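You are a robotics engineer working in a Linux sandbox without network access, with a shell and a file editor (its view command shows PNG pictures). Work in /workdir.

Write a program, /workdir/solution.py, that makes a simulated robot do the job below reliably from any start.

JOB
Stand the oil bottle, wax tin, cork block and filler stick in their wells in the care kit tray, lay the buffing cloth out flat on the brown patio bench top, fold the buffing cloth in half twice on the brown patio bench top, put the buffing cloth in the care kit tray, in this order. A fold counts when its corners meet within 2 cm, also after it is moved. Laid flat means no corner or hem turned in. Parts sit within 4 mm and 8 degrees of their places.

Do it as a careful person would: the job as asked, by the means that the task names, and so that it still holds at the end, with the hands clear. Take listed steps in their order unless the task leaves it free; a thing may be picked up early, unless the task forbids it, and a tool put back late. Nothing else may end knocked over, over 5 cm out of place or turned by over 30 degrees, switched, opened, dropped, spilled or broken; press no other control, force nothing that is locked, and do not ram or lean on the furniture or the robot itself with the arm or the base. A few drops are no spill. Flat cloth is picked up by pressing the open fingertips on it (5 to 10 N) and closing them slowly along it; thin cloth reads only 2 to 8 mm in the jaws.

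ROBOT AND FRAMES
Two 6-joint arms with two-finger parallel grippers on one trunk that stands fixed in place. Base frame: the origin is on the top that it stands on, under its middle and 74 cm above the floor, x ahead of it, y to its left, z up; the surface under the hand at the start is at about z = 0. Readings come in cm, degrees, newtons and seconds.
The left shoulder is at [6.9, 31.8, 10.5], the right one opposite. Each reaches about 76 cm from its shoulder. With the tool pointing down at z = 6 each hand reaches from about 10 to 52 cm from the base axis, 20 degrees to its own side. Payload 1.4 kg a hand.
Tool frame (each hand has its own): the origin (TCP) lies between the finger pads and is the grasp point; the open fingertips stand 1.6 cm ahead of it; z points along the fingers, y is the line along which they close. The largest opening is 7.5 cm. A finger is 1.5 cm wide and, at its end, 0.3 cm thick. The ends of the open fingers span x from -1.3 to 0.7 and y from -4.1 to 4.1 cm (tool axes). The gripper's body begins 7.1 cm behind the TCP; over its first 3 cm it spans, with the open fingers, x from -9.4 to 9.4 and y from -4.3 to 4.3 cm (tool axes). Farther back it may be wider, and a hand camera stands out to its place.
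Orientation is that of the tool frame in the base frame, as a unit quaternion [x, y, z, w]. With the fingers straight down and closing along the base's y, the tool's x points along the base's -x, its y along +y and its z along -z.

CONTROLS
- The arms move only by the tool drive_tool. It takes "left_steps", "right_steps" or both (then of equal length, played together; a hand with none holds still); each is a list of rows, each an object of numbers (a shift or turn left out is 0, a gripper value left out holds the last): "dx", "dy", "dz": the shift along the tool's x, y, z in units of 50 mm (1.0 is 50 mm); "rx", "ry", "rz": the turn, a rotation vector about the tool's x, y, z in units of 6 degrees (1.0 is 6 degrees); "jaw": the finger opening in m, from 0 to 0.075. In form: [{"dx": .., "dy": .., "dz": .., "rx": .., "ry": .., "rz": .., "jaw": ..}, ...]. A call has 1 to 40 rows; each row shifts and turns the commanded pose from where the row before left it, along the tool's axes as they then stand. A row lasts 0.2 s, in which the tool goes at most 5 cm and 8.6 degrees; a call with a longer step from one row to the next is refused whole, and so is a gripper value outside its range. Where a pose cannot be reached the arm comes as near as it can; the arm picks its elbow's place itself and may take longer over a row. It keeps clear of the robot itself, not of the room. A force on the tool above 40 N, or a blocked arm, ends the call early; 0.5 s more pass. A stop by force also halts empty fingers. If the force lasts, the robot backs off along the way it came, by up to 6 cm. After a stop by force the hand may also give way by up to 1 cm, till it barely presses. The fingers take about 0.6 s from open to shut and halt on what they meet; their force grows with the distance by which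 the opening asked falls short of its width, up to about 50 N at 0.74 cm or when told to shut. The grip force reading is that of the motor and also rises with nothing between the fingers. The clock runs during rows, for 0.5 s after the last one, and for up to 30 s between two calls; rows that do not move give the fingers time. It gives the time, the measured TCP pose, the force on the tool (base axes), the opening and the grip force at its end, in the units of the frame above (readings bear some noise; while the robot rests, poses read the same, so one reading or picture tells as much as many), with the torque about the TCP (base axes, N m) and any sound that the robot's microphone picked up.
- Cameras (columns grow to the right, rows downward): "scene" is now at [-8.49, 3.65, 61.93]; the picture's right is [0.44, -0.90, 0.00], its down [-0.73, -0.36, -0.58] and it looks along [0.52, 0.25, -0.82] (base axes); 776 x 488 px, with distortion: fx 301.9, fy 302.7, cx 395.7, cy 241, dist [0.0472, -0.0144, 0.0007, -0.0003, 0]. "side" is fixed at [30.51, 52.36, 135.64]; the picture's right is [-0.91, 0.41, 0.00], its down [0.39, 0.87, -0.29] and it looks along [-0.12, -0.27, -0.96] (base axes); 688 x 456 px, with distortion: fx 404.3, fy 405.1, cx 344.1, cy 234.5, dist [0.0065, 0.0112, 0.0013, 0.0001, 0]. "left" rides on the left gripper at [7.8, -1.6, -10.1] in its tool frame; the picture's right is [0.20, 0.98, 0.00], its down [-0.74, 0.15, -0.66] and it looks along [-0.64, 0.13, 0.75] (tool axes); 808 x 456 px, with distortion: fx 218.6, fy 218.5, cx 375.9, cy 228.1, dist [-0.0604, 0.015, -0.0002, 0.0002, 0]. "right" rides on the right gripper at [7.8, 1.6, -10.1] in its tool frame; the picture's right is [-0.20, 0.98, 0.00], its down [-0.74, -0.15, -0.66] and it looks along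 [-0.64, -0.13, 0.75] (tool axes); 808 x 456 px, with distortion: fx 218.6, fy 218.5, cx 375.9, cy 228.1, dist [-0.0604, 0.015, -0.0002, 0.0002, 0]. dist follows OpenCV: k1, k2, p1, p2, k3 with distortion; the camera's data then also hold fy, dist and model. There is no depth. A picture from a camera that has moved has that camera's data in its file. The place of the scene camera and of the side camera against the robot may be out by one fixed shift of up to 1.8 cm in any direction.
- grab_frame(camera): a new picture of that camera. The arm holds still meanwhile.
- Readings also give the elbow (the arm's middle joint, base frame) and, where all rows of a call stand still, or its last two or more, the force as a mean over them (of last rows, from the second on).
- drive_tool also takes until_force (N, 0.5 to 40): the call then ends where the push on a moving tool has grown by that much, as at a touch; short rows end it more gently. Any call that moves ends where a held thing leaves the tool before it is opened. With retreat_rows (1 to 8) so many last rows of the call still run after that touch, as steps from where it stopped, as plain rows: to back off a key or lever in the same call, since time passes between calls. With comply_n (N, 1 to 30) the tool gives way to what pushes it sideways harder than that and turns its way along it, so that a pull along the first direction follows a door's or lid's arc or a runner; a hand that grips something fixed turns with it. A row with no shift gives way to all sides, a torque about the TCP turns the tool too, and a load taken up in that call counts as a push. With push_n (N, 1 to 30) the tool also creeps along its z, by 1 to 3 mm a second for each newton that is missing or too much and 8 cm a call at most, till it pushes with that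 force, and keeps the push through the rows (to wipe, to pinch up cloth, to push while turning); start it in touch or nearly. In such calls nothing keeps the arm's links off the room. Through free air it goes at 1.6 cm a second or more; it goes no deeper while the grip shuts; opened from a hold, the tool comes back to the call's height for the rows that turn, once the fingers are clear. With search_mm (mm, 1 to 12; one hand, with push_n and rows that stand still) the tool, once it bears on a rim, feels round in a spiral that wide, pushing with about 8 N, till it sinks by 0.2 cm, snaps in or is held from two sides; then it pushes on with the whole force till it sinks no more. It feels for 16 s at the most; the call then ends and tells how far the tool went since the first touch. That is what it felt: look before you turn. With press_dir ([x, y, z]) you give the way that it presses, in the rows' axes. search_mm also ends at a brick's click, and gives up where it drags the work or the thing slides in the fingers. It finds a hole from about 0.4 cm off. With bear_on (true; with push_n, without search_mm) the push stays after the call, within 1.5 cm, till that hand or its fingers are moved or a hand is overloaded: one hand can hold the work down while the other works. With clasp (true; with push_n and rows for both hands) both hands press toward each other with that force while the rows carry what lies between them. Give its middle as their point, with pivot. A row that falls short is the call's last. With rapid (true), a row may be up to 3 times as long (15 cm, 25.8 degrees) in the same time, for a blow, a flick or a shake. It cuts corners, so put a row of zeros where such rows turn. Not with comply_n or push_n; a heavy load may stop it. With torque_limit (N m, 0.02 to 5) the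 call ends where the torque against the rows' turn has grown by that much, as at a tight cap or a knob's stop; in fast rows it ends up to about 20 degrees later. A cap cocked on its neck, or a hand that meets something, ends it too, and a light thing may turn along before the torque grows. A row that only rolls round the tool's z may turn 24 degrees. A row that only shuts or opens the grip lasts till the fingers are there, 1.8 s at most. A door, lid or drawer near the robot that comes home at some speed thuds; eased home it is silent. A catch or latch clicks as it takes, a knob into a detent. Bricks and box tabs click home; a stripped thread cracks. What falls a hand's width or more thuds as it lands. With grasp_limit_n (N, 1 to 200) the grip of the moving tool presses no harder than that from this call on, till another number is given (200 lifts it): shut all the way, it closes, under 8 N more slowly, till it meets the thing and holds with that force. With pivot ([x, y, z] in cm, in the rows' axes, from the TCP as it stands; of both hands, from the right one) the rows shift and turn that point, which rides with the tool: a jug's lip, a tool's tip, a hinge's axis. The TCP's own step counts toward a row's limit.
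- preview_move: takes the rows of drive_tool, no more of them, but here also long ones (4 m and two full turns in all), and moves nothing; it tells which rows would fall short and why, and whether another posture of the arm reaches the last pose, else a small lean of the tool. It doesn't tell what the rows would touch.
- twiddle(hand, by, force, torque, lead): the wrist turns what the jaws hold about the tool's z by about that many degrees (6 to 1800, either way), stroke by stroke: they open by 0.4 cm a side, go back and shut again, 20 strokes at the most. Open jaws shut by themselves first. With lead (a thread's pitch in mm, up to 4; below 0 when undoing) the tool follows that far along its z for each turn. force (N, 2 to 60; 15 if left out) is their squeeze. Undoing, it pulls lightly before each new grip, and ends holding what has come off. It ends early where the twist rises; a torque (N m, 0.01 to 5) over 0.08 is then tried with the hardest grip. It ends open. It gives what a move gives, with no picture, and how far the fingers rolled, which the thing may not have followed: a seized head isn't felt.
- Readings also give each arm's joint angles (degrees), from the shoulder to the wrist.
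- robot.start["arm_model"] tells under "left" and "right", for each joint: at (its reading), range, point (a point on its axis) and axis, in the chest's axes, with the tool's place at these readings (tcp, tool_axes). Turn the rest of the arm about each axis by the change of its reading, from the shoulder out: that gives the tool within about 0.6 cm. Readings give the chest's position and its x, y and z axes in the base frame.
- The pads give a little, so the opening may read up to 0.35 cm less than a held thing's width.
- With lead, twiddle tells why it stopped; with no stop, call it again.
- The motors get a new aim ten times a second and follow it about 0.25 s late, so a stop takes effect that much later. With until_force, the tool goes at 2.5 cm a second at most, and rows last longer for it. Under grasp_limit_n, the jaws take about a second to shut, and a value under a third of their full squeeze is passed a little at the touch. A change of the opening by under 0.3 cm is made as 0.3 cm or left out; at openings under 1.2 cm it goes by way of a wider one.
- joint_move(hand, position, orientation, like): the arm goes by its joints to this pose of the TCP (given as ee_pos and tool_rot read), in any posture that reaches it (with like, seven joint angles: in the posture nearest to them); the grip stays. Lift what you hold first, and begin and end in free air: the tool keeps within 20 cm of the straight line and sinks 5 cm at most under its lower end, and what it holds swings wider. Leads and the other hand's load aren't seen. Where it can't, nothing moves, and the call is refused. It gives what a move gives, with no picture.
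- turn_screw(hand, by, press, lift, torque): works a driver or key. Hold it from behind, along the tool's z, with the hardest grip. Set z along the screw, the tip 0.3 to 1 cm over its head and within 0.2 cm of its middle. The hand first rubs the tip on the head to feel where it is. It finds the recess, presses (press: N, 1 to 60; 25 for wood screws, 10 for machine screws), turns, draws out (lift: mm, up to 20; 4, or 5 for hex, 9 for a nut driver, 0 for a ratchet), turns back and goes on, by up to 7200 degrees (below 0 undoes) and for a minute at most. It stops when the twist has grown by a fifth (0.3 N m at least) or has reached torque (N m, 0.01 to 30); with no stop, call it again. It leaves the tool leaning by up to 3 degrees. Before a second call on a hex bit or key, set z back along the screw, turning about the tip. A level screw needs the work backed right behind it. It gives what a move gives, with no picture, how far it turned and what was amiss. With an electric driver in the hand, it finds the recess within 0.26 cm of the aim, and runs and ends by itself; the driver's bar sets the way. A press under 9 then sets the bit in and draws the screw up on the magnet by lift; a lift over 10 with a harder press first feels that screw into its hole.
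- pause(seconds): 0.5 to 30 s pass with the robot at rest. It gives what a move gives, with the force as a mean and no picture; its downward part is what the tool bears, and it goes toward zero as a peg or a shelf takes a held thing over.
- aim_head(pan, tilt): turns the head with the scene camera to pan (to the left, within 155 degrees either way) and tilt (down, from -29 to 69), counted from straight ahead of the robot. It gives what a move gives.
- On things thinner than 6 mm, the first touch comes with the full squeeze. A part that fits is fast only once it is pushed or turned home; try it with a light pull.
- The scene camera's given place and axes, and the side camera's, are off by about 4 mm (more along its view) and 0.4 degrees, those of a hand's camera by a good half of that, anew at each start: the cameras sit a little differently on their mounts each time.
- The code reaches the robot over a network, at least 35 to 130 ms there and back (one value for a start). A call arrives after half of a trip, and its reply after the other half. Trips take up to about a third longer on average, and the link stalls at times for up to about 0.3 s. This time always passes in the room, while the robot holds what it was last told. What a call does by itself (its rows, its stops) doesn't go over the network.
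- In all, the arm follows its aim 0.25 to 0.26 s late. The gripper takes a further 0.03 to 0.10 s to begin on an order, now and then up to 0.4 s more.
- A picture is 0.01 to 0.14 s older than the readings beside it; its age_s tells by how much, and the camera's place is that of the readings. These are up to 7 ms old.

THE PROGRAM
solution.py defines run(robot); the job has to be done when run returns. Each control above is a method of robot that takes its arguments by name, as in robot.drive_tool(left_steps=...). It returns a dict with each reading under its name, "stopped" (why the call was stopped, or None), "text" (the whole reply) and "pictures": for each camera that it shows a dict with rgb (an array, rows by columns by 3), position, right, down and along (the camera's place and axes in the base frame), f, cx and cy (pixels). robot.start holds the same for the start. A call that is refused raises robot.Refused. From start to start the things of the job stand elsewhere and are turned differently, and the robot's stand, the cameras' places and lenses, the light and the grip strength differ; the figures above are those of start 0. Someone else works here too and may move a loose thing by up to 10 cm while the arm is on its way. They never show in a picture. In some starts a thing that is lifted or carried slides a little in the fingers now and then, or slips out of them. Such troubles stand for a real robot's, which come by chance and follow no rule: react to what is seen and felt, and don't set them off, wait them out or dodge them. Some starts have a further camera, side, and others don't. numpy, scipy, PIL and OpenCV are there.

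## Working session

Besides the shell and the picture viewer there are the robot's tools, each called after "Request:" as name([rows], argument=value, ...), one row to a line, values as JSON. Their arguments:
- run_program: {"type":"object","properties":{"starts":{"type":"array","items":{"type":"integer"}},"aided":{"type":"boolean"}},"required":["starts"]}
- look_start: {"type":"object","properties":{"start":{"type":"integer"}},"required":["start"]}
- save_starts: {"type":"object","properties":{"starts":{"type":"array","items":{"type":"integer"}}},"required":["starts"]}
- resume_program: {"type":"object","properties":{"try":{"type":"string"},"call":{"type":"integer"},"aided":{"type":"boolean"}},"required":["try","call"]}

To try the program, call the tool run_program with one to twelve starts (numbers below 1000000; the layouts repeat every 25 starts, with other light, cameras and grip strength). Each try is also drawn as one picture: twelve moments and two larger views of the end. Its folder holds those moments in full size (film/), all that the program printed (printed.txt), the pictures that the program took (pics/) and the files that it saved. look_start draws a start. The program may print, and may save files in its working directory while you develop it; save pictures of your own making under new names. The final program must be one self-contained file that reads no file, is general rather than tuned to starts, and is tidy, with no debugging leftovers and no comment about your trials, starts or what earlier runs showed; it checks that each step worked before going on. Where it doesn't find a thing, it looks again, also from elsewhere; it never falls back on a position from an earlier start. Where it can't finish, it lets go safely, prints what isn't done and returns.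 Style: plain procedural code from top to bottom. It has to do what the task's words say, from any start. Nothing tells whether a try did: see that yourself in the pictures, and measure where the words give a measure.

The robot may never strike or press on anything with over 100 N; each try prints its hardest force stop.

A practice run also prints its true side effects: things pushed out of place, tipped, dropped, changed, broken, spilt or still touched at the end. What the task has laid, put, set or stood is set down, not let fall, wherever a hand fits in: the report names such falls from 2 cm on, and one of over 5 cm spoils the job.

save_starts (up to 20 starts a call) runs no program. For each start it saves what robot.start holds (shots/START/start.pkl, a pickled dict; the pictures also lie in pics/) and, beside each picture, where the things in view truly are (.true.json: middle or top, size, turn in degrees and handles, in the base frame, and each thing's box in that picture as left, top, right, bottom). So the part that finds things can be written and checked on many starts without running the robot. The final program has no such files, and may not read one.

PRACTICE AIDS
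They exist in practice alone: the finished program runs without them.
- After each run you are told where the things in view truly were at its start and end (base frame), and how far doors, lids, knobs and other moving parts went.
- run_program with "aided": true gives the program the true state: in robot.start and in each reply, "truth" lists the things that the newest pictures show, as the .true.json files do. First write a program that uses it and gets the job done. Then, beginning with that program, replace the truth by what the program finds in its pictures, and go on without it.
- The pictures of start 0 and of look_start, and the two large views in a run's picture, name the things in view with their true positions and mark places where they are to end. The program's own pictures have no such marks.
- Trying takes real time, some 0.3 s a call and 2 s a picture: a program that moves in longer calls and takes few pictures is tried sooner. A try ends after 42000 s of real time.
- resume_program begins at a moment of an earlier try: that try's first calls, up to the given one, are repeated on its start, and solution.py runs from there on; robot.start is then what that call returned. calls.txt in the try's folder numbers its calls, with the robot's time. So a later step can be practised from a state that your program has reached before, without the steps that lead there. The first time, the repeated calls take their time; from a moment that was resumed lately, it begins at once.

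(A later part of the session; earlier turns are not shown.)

View /workdir/dev/m1.png

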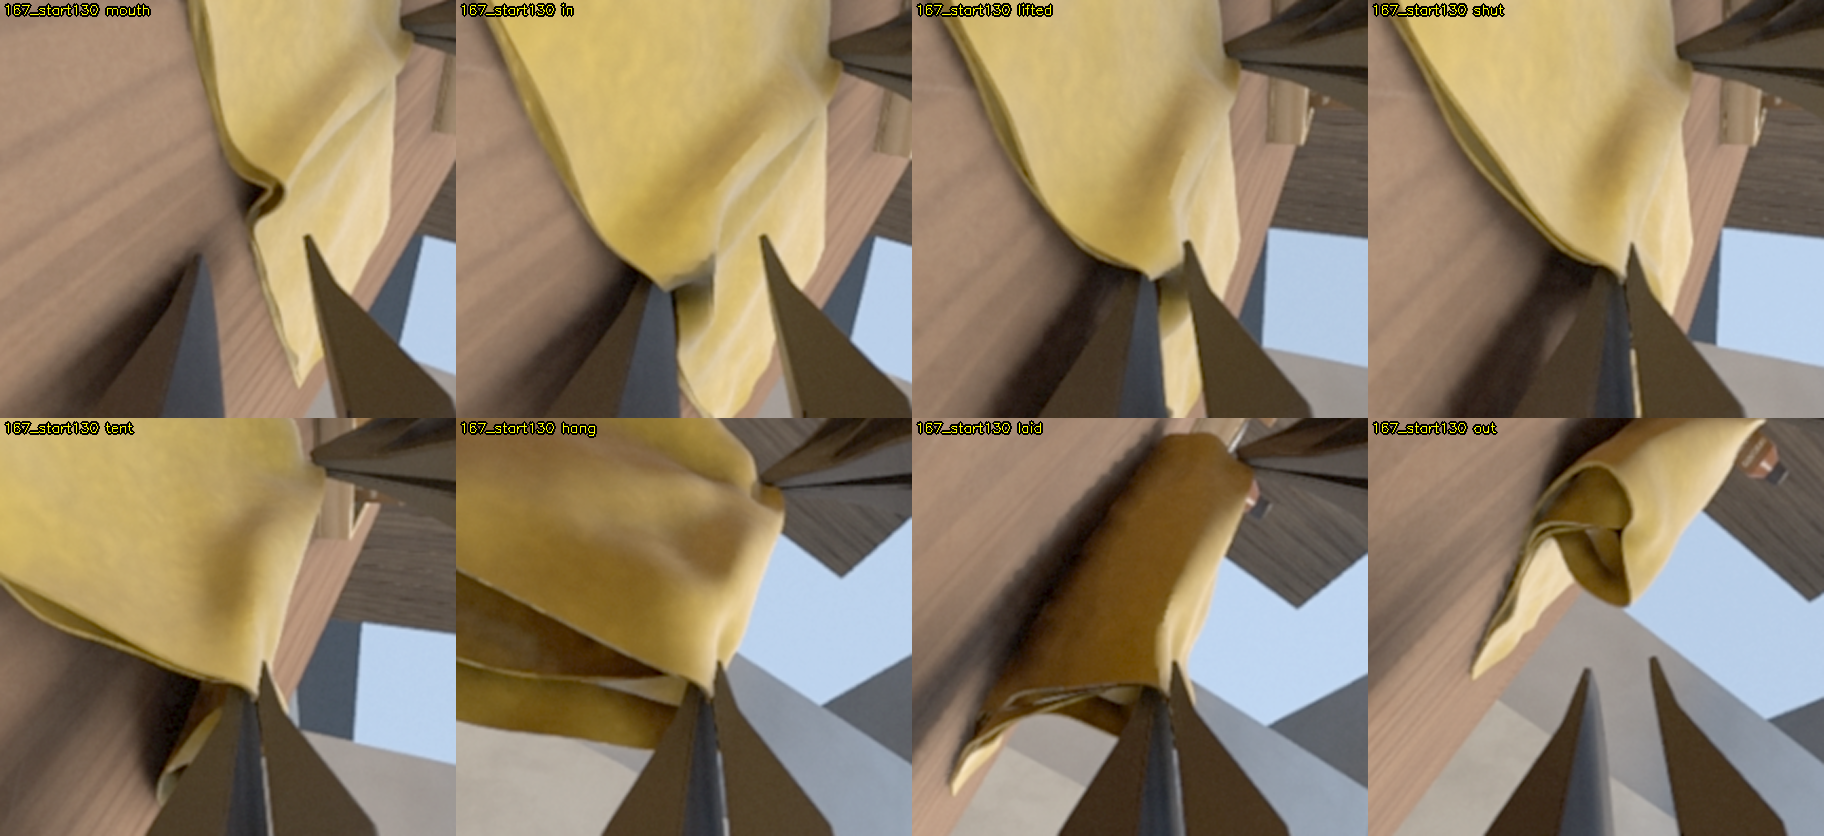

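```bash
cd /workdir; ls; ls dev | head -200; wc -l dev/src/*
```

```text
dev
pics
runs
shots
solution.py
start0
__pycache__
build.py
core.py
data.py
dbg.py
e153a.py
e153b.py
e153c.py
e50.py
e51.py
e52.py
e53.py
e54.py
ed.py
fake.py
hc.py
job_8.pkl
kin0.py
lg.sh
lib0.py
list.py
m1.png
m2.png
mont.py
queue.txt
raw.py
show.py
showp.py
src
src_bak_144
src_bak_153
sum.sh
sum2.py
t1.py
t10.py
t100.py
t101.py
t102.py
t103.py
t104.py
t105.py
t106.py
t107.py
t108.py
t109.py
t11.pkl
t11.py
t110.py
t111.py
t112.py
t113.py
t114.py
t115.py
t116.py
t117.py
t118.py
t119.py
t12.py
t13.py
t14.py
t15.py
t16.py
t17.py
t18.py
t19.py
t2.pkl
t2.py
t20.py
t21.py
t22.py
t23.py
t24.py
t25.py
t26.py
t27.py
t28.py
t29.py
t3.py
t30.py
t31.py
t32.py
t33.py
t34.py
t35.py
t36.py
t37.py
t4.py
t40.py
t41.py
t5.py
t50.py
t51.py
t52.py
t6.py
t60.pkl
t60.py
t61.py
t62.pkl
t62.py
t63.py
t64.py
t65.py
t66.py
t67.py
t68.py
t69.py
t7.py
t70.py
t71.py
t72.py
t73.py
t74.py
t75.py
t76.py
t77.py
t78.py
t79.py
t8.py
t80.py
t81.py
t82.py
t83.py
t84.py
t85.py
t86.py
t9.py
t90.py
t91.py
t92.py
t93.py
t94.py
t95.py
tray0.py
truth.py
v.sh
vis0.py
x_all.py
x_dr.py
x_e1.py
x_e2.py
x_e3.py
x_f1.py
x_f2.py
x_fix.py
x_fold2.py
x_fold2_onehand.py
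x_g1.py
x_lib.py
x_n1.py
x_p2.py
x_pin.py
x_r1.py
x_s1.py
x_st.py
x_t1.py
x_turn.py
zm.py
    73 dev/src/00_head.py
   247 dev/src/10_geometry.py
    83 dev/src/20_hand.py
   157 dev/src/30_tray.py
   276 dev/src/40_motion.py
   115 dev/src/50_looking.py
   172 dev/src/60_part_sight.py
    91 dev/src/62_parts.py
   223 dev/src/64_stand.py
   147 dev/src/70_cloth.py
   162 dev/src/72_pinch.py
   199 dev/src/74_flatten.py
   236 dev/src/76_fold.py
    19 dev/src/90_run.py
  2200 total
```

```bash
cd /workdir/dev; cat src/76_fold.py
```

```text
# --------------------------------------------------------------------------- folding and stowing the cloth


def facing_side(shape, angle):
    """The middle of a four-sided shape's side that faces most nearly a heading, that of the side opposite, and
    the heading which the first one faces."""
    corners = four_sides(shape).corners
    middles = (corners + np.roll(corners, -1, 0)) / 2
    side = np.argmax([unit(middles[k] - middles[k - 2]) @ direction(angle) for k in range(4)])
    return middles[side], middles[side - 2], heading(middles[side] - middles[side - 2])


def centre_on(job, shape, spots, line, opening):
    """Hover over poses on a line across the cloth; gives them shifted to where it reaches equally far on both sides."""
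    hover(job, shape, spots, opening)
    centred = {}
    for hand, (position, axes) in spots.items():
        left, right = cloth_reach(job, hand, line)
        across = at_height(direction(line + 90), 0)
        shift = (tip_of(tool(job, hand)) - tip_of(spots[hand])) @ across + (left - right) / 2
        job.trace("  centre", hand, round(left, 1), round(right, 1), round(shift, 1))
        centred[hand] = position + across * shift * (abs(shift) < 1.2 and abs(left + right - CLOTH_SIDE) < 2), axes
    job.hook("centred")
    return centred


def take_loops(job, spots):
    """Gather both layers of the halved cloth into a loop in each hand.

    That takes wide jaws, pressed hard. At the open side it takes two goes, with the left hand holding up the ridge between them.
    """
    left, right = ({hand: spots[hand]} for hand in HANDS)
    press(job, spots, dict.fromkeys(HANDS, 20.0))
    shut_along(job, spots, 20.0, 3.0)
    follow(job, {hand: [must_reach(job, hand, above(pose, z)) for z in (0.1, 0.3, 0.5, 0.6, 0.6)] for hand, pose in spots.items()})
    shut_along(job, {"left": above(left["left"], 0.5)}, 0.0, 0)
    follow(job, {"right": [must_reach(job, "right", above(right["right"], z)) for z in (0.1, 0.4, 1.0, 1.4)]})
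    set_jaws(job, {"right": [WIDE_OPENING]})
    carry(job, {"left": [at_height(tip_of(left["left"]), LOOP_DEPTH)]}, step=1)
    pinch(job, right, 20.0, 1.6)


def check_halves(job, line):
    """The cloth has to slope down from the fingers equally far on both sides of a line."""
    note(job, job.robot.pause(seconds=0.5))
    reach = np.array([cloth_reach(job, hand, line) for hand in HANDS])
    job.trace("  tent", reach.round(1).tolist())
    job.hook("tent")
    if np.abs(reach[:, 0] - reach[:, 1]).max() > 1.9:
        raise Trouble("the cloth isn't held by its middle")


def drape(job, spots, line, lane, leans, sag=0.0):
    """Lift the cloth by the line between two pinches till its halves hang together beyond the bench's edge, and draw it in.

    The tools lean to the right, by the second of the leans at the edge; the right hand keeps lower by sag.
    """
    first, apart = tip_of(spots["left"])[:2], norm((tip_of(spots["left"]) - tip_of(spots["right"]))[:2])
    start, edge, (lean, steep) = np.array([46.0, lane]), job.edge, leans

    def move(stops):
        routes = {hand: [] for hand in HANDS}
        for (point, z, share, tilt), hand in itertools.product(stops, HANDS):
            angle = line + share * (-89 - line)
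            leaning = rot(at_height(tilt * direction(angle), 0))
            tip = at_height(point, z) + (hand == "right") * (at_height((apart + 0.3 + 0.7 * share) * direction(angle), 0) - sag * leaning[:, 2])
            routes[hand].append(nearest_pose(job, hand, tip, leaning @ rot_z(angle - line) @ spots[hand][1], job.q[hand]))
        follow(job, joint_paths(job, routes, 2), apart=-1.5)

    if not all(holds_cloth(job, hand) for hand in HANDS):
        raise Trouble("the fingers don't get hold of the cloth's middle")
    move([(first, 7 + sag / 2, 0, 0)])
    check_halves(job, line)
    move([(first + way * (start - first), z, share, share * lean) for way, z, share in ((0, 11, 0.2), (0.1, 15, 0.5), (0.3, 19, 0.8), (1, 20, 1))])
    move([((edge + 1.5, lane), 20, 1, steep)])
    note(job, job.robot.pause(seconds=1))
    job.hook("hang")
    move([((x, lane), z, 1, tilt) for x, z, tilt in ((edge + 1.5, 11, steep), (edge - 4, 10, steep), (edge - 21, 9, lean), (29, 4.5 + sag / 2, lean))])
    set_jaws(job, dict.fromkeys(HANDS, [PINCH_OPENING]))
    carry(job, {hand: [tip_of(tool(job, hand)) + (0, side, 5), tip_of(tool(job, hand)) + (3, 4 * side, 9)]
                for hand, side in zip(HANDS, (1, -1))}, step=2)


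def see_fold(job, length, excess=2.2, gap=2.5):
    """Look at the folded cloth, which has to be a rectangle of that length, without layers that stand out."""
    shape = see_cloth(job)
    job.hook("fold", shape)
    quad = four_sides(shape)
    off = np.sort(quad.sides) - (FOLDED_SIDE, FOLDED_SIDE, length, length)
    if off.min() < -3 or off.max() > excess or quad.gaps.max() > gap:
        raise Trouble("the fold has come out askew")
    return shape


def fold_once(job, shape):
    """Fold the flat cloth by the middles of its side hems; the fold ends up towards the robot."""
    for _ in range(4):
        left, right, angle = facing_side(shape, 90)
        line = angle - 180
        spots = {"left": pinch_pose(job, "left", left + 1.6 * direction(line), line),
                 "right": pinch_pose(job, "right", right - 1.6 * direction(line), angle)}
        if all(spots.values()):
            break
        way = np.array([job.edge - 24, left_lane(job) - 15]) - shape.middle
        slide(job, shape.middle, shape.middle + way + unit(way), -wrap(angle, 90),
              {hand: 9 * unit(way) + side * 9 * direction(angle) for hand, side in zip(HANDS, (1, -1))}, 0, 4.0)
        shape = see_cloth(job)
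        job.hook("moved", shape)
    else:
        raise Trouble("the cloth is out of reach")
    spots = centre_on(job, shape, spots, line, RIDGE_OPENING)
    # Bearing down draws the far-stretched left arm back a little.
    spots["left"] = nudge(spots["left"], (0.45, 0, 0, 0, 0, 0))
    pinch(job, spots)
    drape(job, spots, line, left_lane(job), (30, 30))
    return see_fold(job, CLOTH_SIDE + 0.7)


def slide(job, start, goal, turn, touches, opening, force):
    """Press fingertips on the cloth at these offsets from a point, and slide that to a goal with a turn.

    The hands draw apart a little on the way, which keeps the cloth taut.
    """
    def pose(hand, yaw, pitch, share, z=0.1):
        point = start + share * (goal - start) + rot_z(share * turn)[:2, :2] @ touches[hand] * (1 + 0.12 * share ** 0.7)
        axes = attitude(yaw + (share - 0.5) * turn)
        return nearest_pose(job, hand, at_height(point, z), rot(-pitch * rot_z(bearing(hand, point))[:, 1]) @ axes)

    def options(hand):
        for offset, pitch in itertools.product(range(-60, 61, 30), (0, 20)):
            yaw = bearing(hand, tip_of(pose(hand, 0, 0, 0.5))) + offset
            poses = [pose(hand, yaw, pitch, share) for share in (0, 0.5, 1)]
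            twist = max(abs(wrap(yaw_of(p) - yaw - share * turn)) for p, share in zip(poses, (-0.5, 0, 0.5)))
            merit = min(3, clearance(job, hand, poses, opening + 1).min()) - twist / 8 - pitch / 60 - abs(offset) / 600
            yield SimpleNamespace(hand=hand, merit=merit, stance=(hand, yaw, pitch), joints=[must_reach(job, hand, p) for p in poses])

    def merit(choice):
        return sum(option.merit for option in choice) + min(
            4, *(arm_gap(job, {**job.q, **{option.hand: option.joints[k] for option in choice}}) for k in range(3)))

    stances = {option.hand: option.stance for option in max(itertools.product(*map(options, touches)), key=merit)}
    shares = eased(max(3, norm(goal - start) + 0.22 * abs(turn)) / 1.5 + 1)
    travel(job, {hand: pose(*stance, 0, 3.5) for hand, stance in stances.items()}, dict.fromkeys(stances, opening))
    press(job, {hand: pose(*stance, 0) for hand, stance in stances.items()}, dict.fromkeys(stances, force))
    follow(job, {hand: [must_reach(job, hand, pose(*stance, share)) for share in shares] for hand, stance in stances.items()},
           forces=dict.fromkeys(stances, [force] * len(shares)))
    carry(job, {hand: [tip_of(tool(job, hand)) + 6 * UP] for hand in stances}, step=2)


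def fold_again(job, shape):
    """Turn the halved cloth till both hands can get at its middle, and fold it there."""
    fold, hems, angle = facing_side(shape, 180)
    for _ in range(3):
        if abs(wrap(angle - 115)) < 7:
            break
        slide(job, (fold + hems) / 2, np.array([37.0, -21.0]), 1.05 * wrap(115 - angle),
              {hand: 3 * direction(angle) + 12 * direction(angle + side) for hand, side in zip(HANDS, (-90, 90))}, 0, 5.0)
        shape = see_fold(job, CLOTH_SIDE + 0.7)
        fold, hems, angle = facing_side(shape, 125)
    line = wrap(angle - 180)
    spots = {"left": tip_pose(at_height(fold + 1.4 * direction(line), 0), attitude(line, 30)),
             "right": tip_pose(at_height(hems - 2.0 * direction(line), 0.4), attitude(line, -39))}
    # Bearing down hard shifts the hands a little towards the robot.
    spots = {hand: nudge(pose, (*0.25 * direction(line + 90), 0, 0, 0, 0)) for hand, pose in centre_on(job, shape, spots, line, WIDE_OPENING).items()}
    take_loops(job, spots)
    job.hook("shut")
    drape(job, spots, line, -13.0, (40, 60), LOOP_DEPTH)
    return see_fold(job, FOLDED_SIDE, 5.1, 3.0)


def fold_cloth(job):
    """Lay the cloth flat and fold it twice; a fold that goes wrong is begun again from the flat cloth."""
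    job.edge, job.on_cloth = bench_edge(job), True
    for _ in range(5):
        shape = lay_flat(job)
        try:
            return fold_again(job, fold_once(job, shape))
        except Trouble as trouble:
            job.trace("TROUBLE", trouble)
            problem = trouble
            put_cloth_down(job)
    raise Trouble(problem)


def pinch_fold(job, hand, point, angle):
    """Pinch a fold that faces a heading: one finger stays put on the cloth while the other scoops the fold up."""
    def pose(opening, z=0.1):
        tip = point - (3.2 - opening / 2) * direction(angle)
        return nearest_pose(job, hand, at_height(tip, z + ground_level(job, at_height(tip, 0))), attitude(angle - 90))

    travel(job, {hand: pose(RIDGE_OPENING, 4)}, {hand: RIDGE_OPENING})
    press(job, {hand: pose(RIDGE_OPENING, 0)}, {hand: 7.0})
    for _ in range(6):
        openings = np.linspace(width(job, hand), 1.3, 2 + int(max(0, width(job, hand) - 1.3) / 0.45))[1:]
        try:
            follow(job, {hand: [must_reach(job, hand, pose(opening)) for opening in openings]}, {hand: openings}, {hand: [7.0] * len(openings)})
            break
        except Trouble:
            pass
    shut_along(job, {hand: pose(0.6, 0)}, 5.0, 0, False)
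    if not holds_cloth(job, hand):
        raise Trouble("the fingers don't get hold of the folded cloth")


def stow(job, shape):
    """Turn the folded cloth's last fold towards the tray, and draw it by that fold over the wall into the bay."""
    angle, problem = 180.0, "it doesn't stay in the bay"
    for _ in range(8):
        try:
            if shape is None:
                park(job)
                view = look_towards(job, job.tray[0] - (0, 10, 0))
                view.hidden = cv2.dilate(yellowness(view), np.ones((7, 7))) > 0.5
                follow_tray(job, view)
                shape = cloth_shape(job, view, 1.0) or see_cloth(job)
                job.hook("stow", shape)
            bay = compose(job.tray, (at_height(BAY_CENTRE, 0), np.eye(3)))
            if np.all(np.abs(place_points(invert(bay), np.c_[shape.outline, np.zeros(len(shape.outline))])[:, :2]) < np.add(BAY_HALF, 0.3)):
                return
            fold, hems, angle = facing_side(shape, angle)
            x, y, _ = place_points(invert(bay), at_height(fold, 0))
            wall, shape = -TRAY_HALF[1], None
            turn = wrap(heading(bay[1][:, 1]) - angle)
            if y < wall and (abs(turn) > 15 or abs(x) > 4 or y > wall - 2.5):
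                slide(job, (fold + hems) / 2, place_points(bay, (0, wall - 13, 0))[:2], 1.12 * turn, {"right": np.zeros(2)}, 7.5, 6.0)
                angle += turn
                continue
            pinch_fold(job, "left", fold, angle)
            route = [(x, y - 2, 3.5)] + [(0, along, 7) for along in (wall - 1, wall + 8, 5) if along > y] + [(0, 8, 3)]
            carry(job, {"left": place_points(bay, route)}, {"left": bay[1] @ DOWN}, 2)
            let_go(job, ["left"], 3.5)
        except Trouble as trouble:
            job.trace("TROUBLE", trouble)
            problem, shape = trouble, None
            let_go(job, [hand for hand in HANDS if tip_of(tool(job, hand))[2] < 10] or ["left"], 3.5)
    raise Trouble(problem)
```

```bash
cd /workdir/dev; cat x_f1.py; cat x_s1.py; cat queue.txt
```

```text
import sys; sys.path.insert(0,'/workdir/dev')
from dbg import *
from x_r1 import reporter,ease
import x_s1
def side_axes(line,tilt,roll=0,skew=13):
    return rot(at_height(roll*direction(line),0))@rot(at_height(tilt*direction(line+90),0))@attitude(line+90)@rot_y(-skew)
def turn(job,shape,to,centre):
    fold,hems,angle=facing_side(shape,125)
    for _ in range(2):
        if abs(wrap(angle-to))<5: break
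        slide(job,(fold+hems)/2,np.array(centre),1.05*wrap(to-angle),{h:3*direction(angle)+12*direction(angle+s) for h,s in zip(HANDS,(-90,90))},0,5.)
        shape=see_fold(job,CLOTH_SIDE+.7); fold,hems,angle=facing_side(shape,110); log('angle',angle,fold,hems)
    return shape
def grip(job,shape,g,rep=None):
    fold,hems,angle=facing_side(shape,110); line=wrap(angle-180); both=lambda v:dict.fromkeys(HANDS,v); D,X=direction(line),direction(line+90)
    if rep is None: rep,o,R2=reporter(job,line)
    else: o=R2=None
    spots={"left":tip_pose(at_height(fold+g('inL',.8)*D,0),attitude(line,30)),"right":tip_pose(at_height(hems-1.7*D,.3),attitude(line,-39))}
    travel(job,{'right':nearest_pose(job,'right',at_height(hems-g('back',11)*X-2*D,6),side_axes(line,g('tilt',57)))},{'right':0}); note(job,job.robot.pause(seconds=.5))
    core.aim_by_cloth(job,'right',shape); tag(job,'side'); side_aim=job.aim['right']; opR=g('opR',6.2)
    spots={h:nudge(p,(*g('bias',{'left':-.1,'right':0})[h]*X,0,0,0,0)) for h,p in centre_on(job,shape,spots,line,opR).items()}
    left,right=({h:spots[h]} for h in HANDS)
    set_jaws(job,{'left':[g('opL',4.4)]})
    press(job,spots,{'left':g('FL',12.),'right':20.}); rep('pressed'); log('  reach',core.cloth_reach(job,'right',line))
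    set_jaws(job,{'left':[g('gL',1.2)],'right':[opR-g('gR',1.5)]},grasp_limit_n=200); rep('gathered')
    bear_down(job,spots,both(3.),(),(2,1,1)); set_jaws(job,{'left':[0]})
    ease(job,right,(.4,1.,1.4)); set_jaws(job,{'right':[opR]}); job.errors['right'][6:9]+=side_aim-job.aim['right']; job.aim['right']=side_aim
    hem=tip_of(spots['right'])[:2]+1.7*D+g('e',-.4)*X; tilt,op=g('tilt',57),g('op',3.5); A=side_axes(line,tilt)
    def low(inset,z,opening,A=A): return nearest_pose(job,'right',at_height(hem-inset*D,z)+opening/2*A[:,1],A,job.q['right'])
    carry(job,{'left':[at_height(tip_of(spots['left']),g('zL',.8))],'right':[at_height(hem+D,5)]},step=1.5); rep('open')
    follow(job,joint_paths(job,{'right':[low(-4,4,op),low(-3.5,1.2,op)]}),{'right':op})
    come_to(job,{'right':low(-2.5,g('z',.5),op)}); rep('mouth')
    glide(job,{'right':[low(g('ins',2.3),g('z',.5),op)]},.8); rep('in')
    ops=np.linspace(op,0,7)[1:]; H=g('zc',2.2)
    follow(job,{'right':[must_reach(job,'right',low(g('ins',2.3),H-(H-.5)*w/op,w,side_axes(line,tilt+(g('tilt2',70)-tilt)*(1-w/op)))) for w in ops]},{'right':[max(w,1.3) for w in ops]},apart=-1.5); rep('lifted')
    set_jaws(job,{'right':[0]},grasp_limit_n=g('lim',200)); rep('shut')
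    return spots,line,rep,o,R2
def drape2(job,spots,line,lane,g,rep):
    first=tip_of(spots['left'])[:2]; apart=norm(tip_of(tool(job,'right'))[:2]-first); start,edge=np.array([46.,lane]),job.edge; up=g('up',1.2); r=g('roll',40); t2=g('tilt2',70)
    def move(stops):
        routes={h:[] for h in HANDS}
        for point,z,share,lean,roll in stops:
            a=line+share*(-89-line); L=rot(at_height(lean*direction(a),0))
            routes['left'].append(nearest_pose(job,'left',at_height(point,z),L@rot_z(a-line)@spots['left'][1],job.q['left']))
            routes['right'].append(nearest_pose(job,'right',at_height(point+(apart+g('pull',.6)*share)*direction(a),z)+up*rot(at_height(roll*direction(a),0))[:,2],side_axes(a,t2,roll*g('kroll',1)+g('roll0',0)),job.q['right']))
        follow(job,joint_paths(job,routes,2),apart=-1.5)
    move([(first,6,0,0,0)]); rep('tent')
    move([(first+way*(start-first),z,share,share*30,share*r) for way,z,share in ((0,10,.2),(.1,14,.5),(.3,17,.8),(1,18,1))])
    move([((edge-4,lane),17.5,1,35,r)]); note(job,job.robot.pause(seconds=1)); rep('hang'); log('  x axis',tool(job,'right')[1][:,0],'z',tool(job,'right')[1][:,2],corners(job).tolist())
    move([((edge-4-s*(edge-35),lane),z,1,35,r) for s,z in ((.05,15.5),(.3,13),(.55,10),(.8,7),(1,4.5))]); rep('laid'); log(corners(job).tolist())
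    set_jaws(job,{'right':[2.]}); carry(job,{'right':[tip_of(tool(job,'right'))+(0,-5,.5)]},step=1.5); rep('out')
    set_jaws(job,{'left':[PINCH_OPENING]})
    carry(job,{h:[tip_of(tool(job,h))+(0,s,5),tip_of(tool(job,h))+(3,4*s,9)] for h,s in zip(HANDS,(1,-1))},step=2)
@guarded
def run(robot,box):
    v=variant(); g=lambda k,d:getattr(v,k,d); job=resume(robot,box,v.run,v.call)
    shape=see_cloth(job); job.hook('fold',shape); shape=turn(job,shape,g('to',100),(37.,-21.))
    spots,line,rep,o,R2=grip(job,shape,g)
    drape2(job,spots,line,-13.,g,rep)
    shape=see_cloth(job); job.hook('fold',shape); C=corners(job)[o]; log('END nearTop->',*(C[1:]-C[0]).round(1))
    if g('stow',0): x_s1.stow2(job,g,180.)
import sys; sys.path.insert(0,'/workdir/dev')
from dbg import *
import x_r1
def see_bay(job):
    park(job); view=look_towards(job,job.tray[0]-(0,10,0))
    shape=cloth_shape(job,view,.8,.78)
    view.hidden=cv2.dilate(yellowness(view),np.ones((7,7)))>.9
    follow_tray(job,view); job.hook('stow',shape)
    return shape,compose(job.tray,(at_height(BAY_CENTRE,0),np.eye(3)))
def line_up(job,angle=180.):
    for _ in range(4):
        shape,bay=see_bay(job); fold,hems,angle=facing_side(shape,angle)
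        x,y,_=place_points(invert(bay),at_height(fold,0)); wall=-TRAY_HALF[1]; turn=wrap(heading(bay[1][:,1])-angle)
        log('  line',round(x,1),round(y-wall,1),round(turn))
        if abs(turn)<12 and abs(x)<3 and y<wall-4: return fold,angle,bay,shape
        slide(job,(fold+hems)/2,place_points(bay,(0,wall-15,0))[:2],1.12*turn,{'right':np.zeros(2)},7.5,6.); angle+=turn
def stow2(job,g,angle):
    fold,angle,bay,shape=line_up(job,angle); C0=corners(job); o=np.argsort(-C0[:,2]); log('order',o)
    def rep(tag):
        look(job,'left',tag); look(job,'scene',tag); C=corners(job)[o]
        log(tag.ljust(8),*(C-at_height(C.mean(0),0)).round(1),'max %.1f'%max(norm(a-b) for a in C for b in C),'tip',(tip_of(tool(job,'left'))-at_height(C.mean(0),0)).round(1),'w',width(job,'left'),'' if 'buffing cloth' in job.robot.seen else 'STALE')
    op,lean=g('sop',6.),g('lean',7.)
    axes=rot(at_height(lean*direction(angle+90),0))@attitude(angle-90)
    tip=at_height(fold-(g('inner',4.6)-op/2)*direction(angle),op/2*math.sin(math.radians(lean)))
    spots={'left':nearest_pose(job,'left',tip,axes)}; log('  y axis',spots['left'][1][:,1],'z',spots['left'][1][:,2])
    hover(job,shape,spots,op); press(job,spots,{'left':g('sF',12.)}); rep('spress')
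    set_jaws(job,{'left':[g('sg',1.5)]},grasp_limit_n=200); rep('sgather')
    bear_down(job,spots,{'left':3.},(),(2,1,1)); set_jaws(job,{'left':[0]},grasp_limit_n=g('slim',200)); rep('sshut')
    x,y,_=place_points(invert(bay),tip); wall=-TRAY_HALF[1]; H=g('H',6.); ax={'left':bay[1]@rot_x(-g('dlean',20))@DOWN}
    carry(job,{'left':place_points(bay,[(x,y-1,3.5),(0,wall-3,H),(0,wall,H)])},ax,2); rep('swall')
    carry(job,{'left':place_points(bay,[(0,wall+4,H),(0,wall+9,g('H2',3)),(0,4,2),(0,4.7,1.2)])},ax,2); rep('sin')
    let_go(job,['left'],g('so',4.5)); shape,bay=see_bay(job); rep('send')
@guarded
def run(robot,box):
    v=variant(); g=lambda k,d:getattr(v,k,d); job=resume(robot,box,v.run,v.call)
    if g('fold',0):
        shape=see_cloth(job); job.hook('fold',shape)
        spots,line,rep,o,R2,sag=x_r1.grip(job,shape,g)
        core.check_halves=lambda job,line:(note(job,job.robot.pause(seconds=.5)),rep('tent'),log('reach',[np.round(cloth_reach(job,h,line),1) for h in HANDS]))
        drape(job,spots,line,-13.,(40,60),sag)
        shape=see_cloth(job); job.hook('fold',shape); C=corners(job)[o]; log('END nearTop->',*(C[1:]-C[0]).round(1))
    if g('stow',1): stow2(job,g,g('angle',180.))
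```

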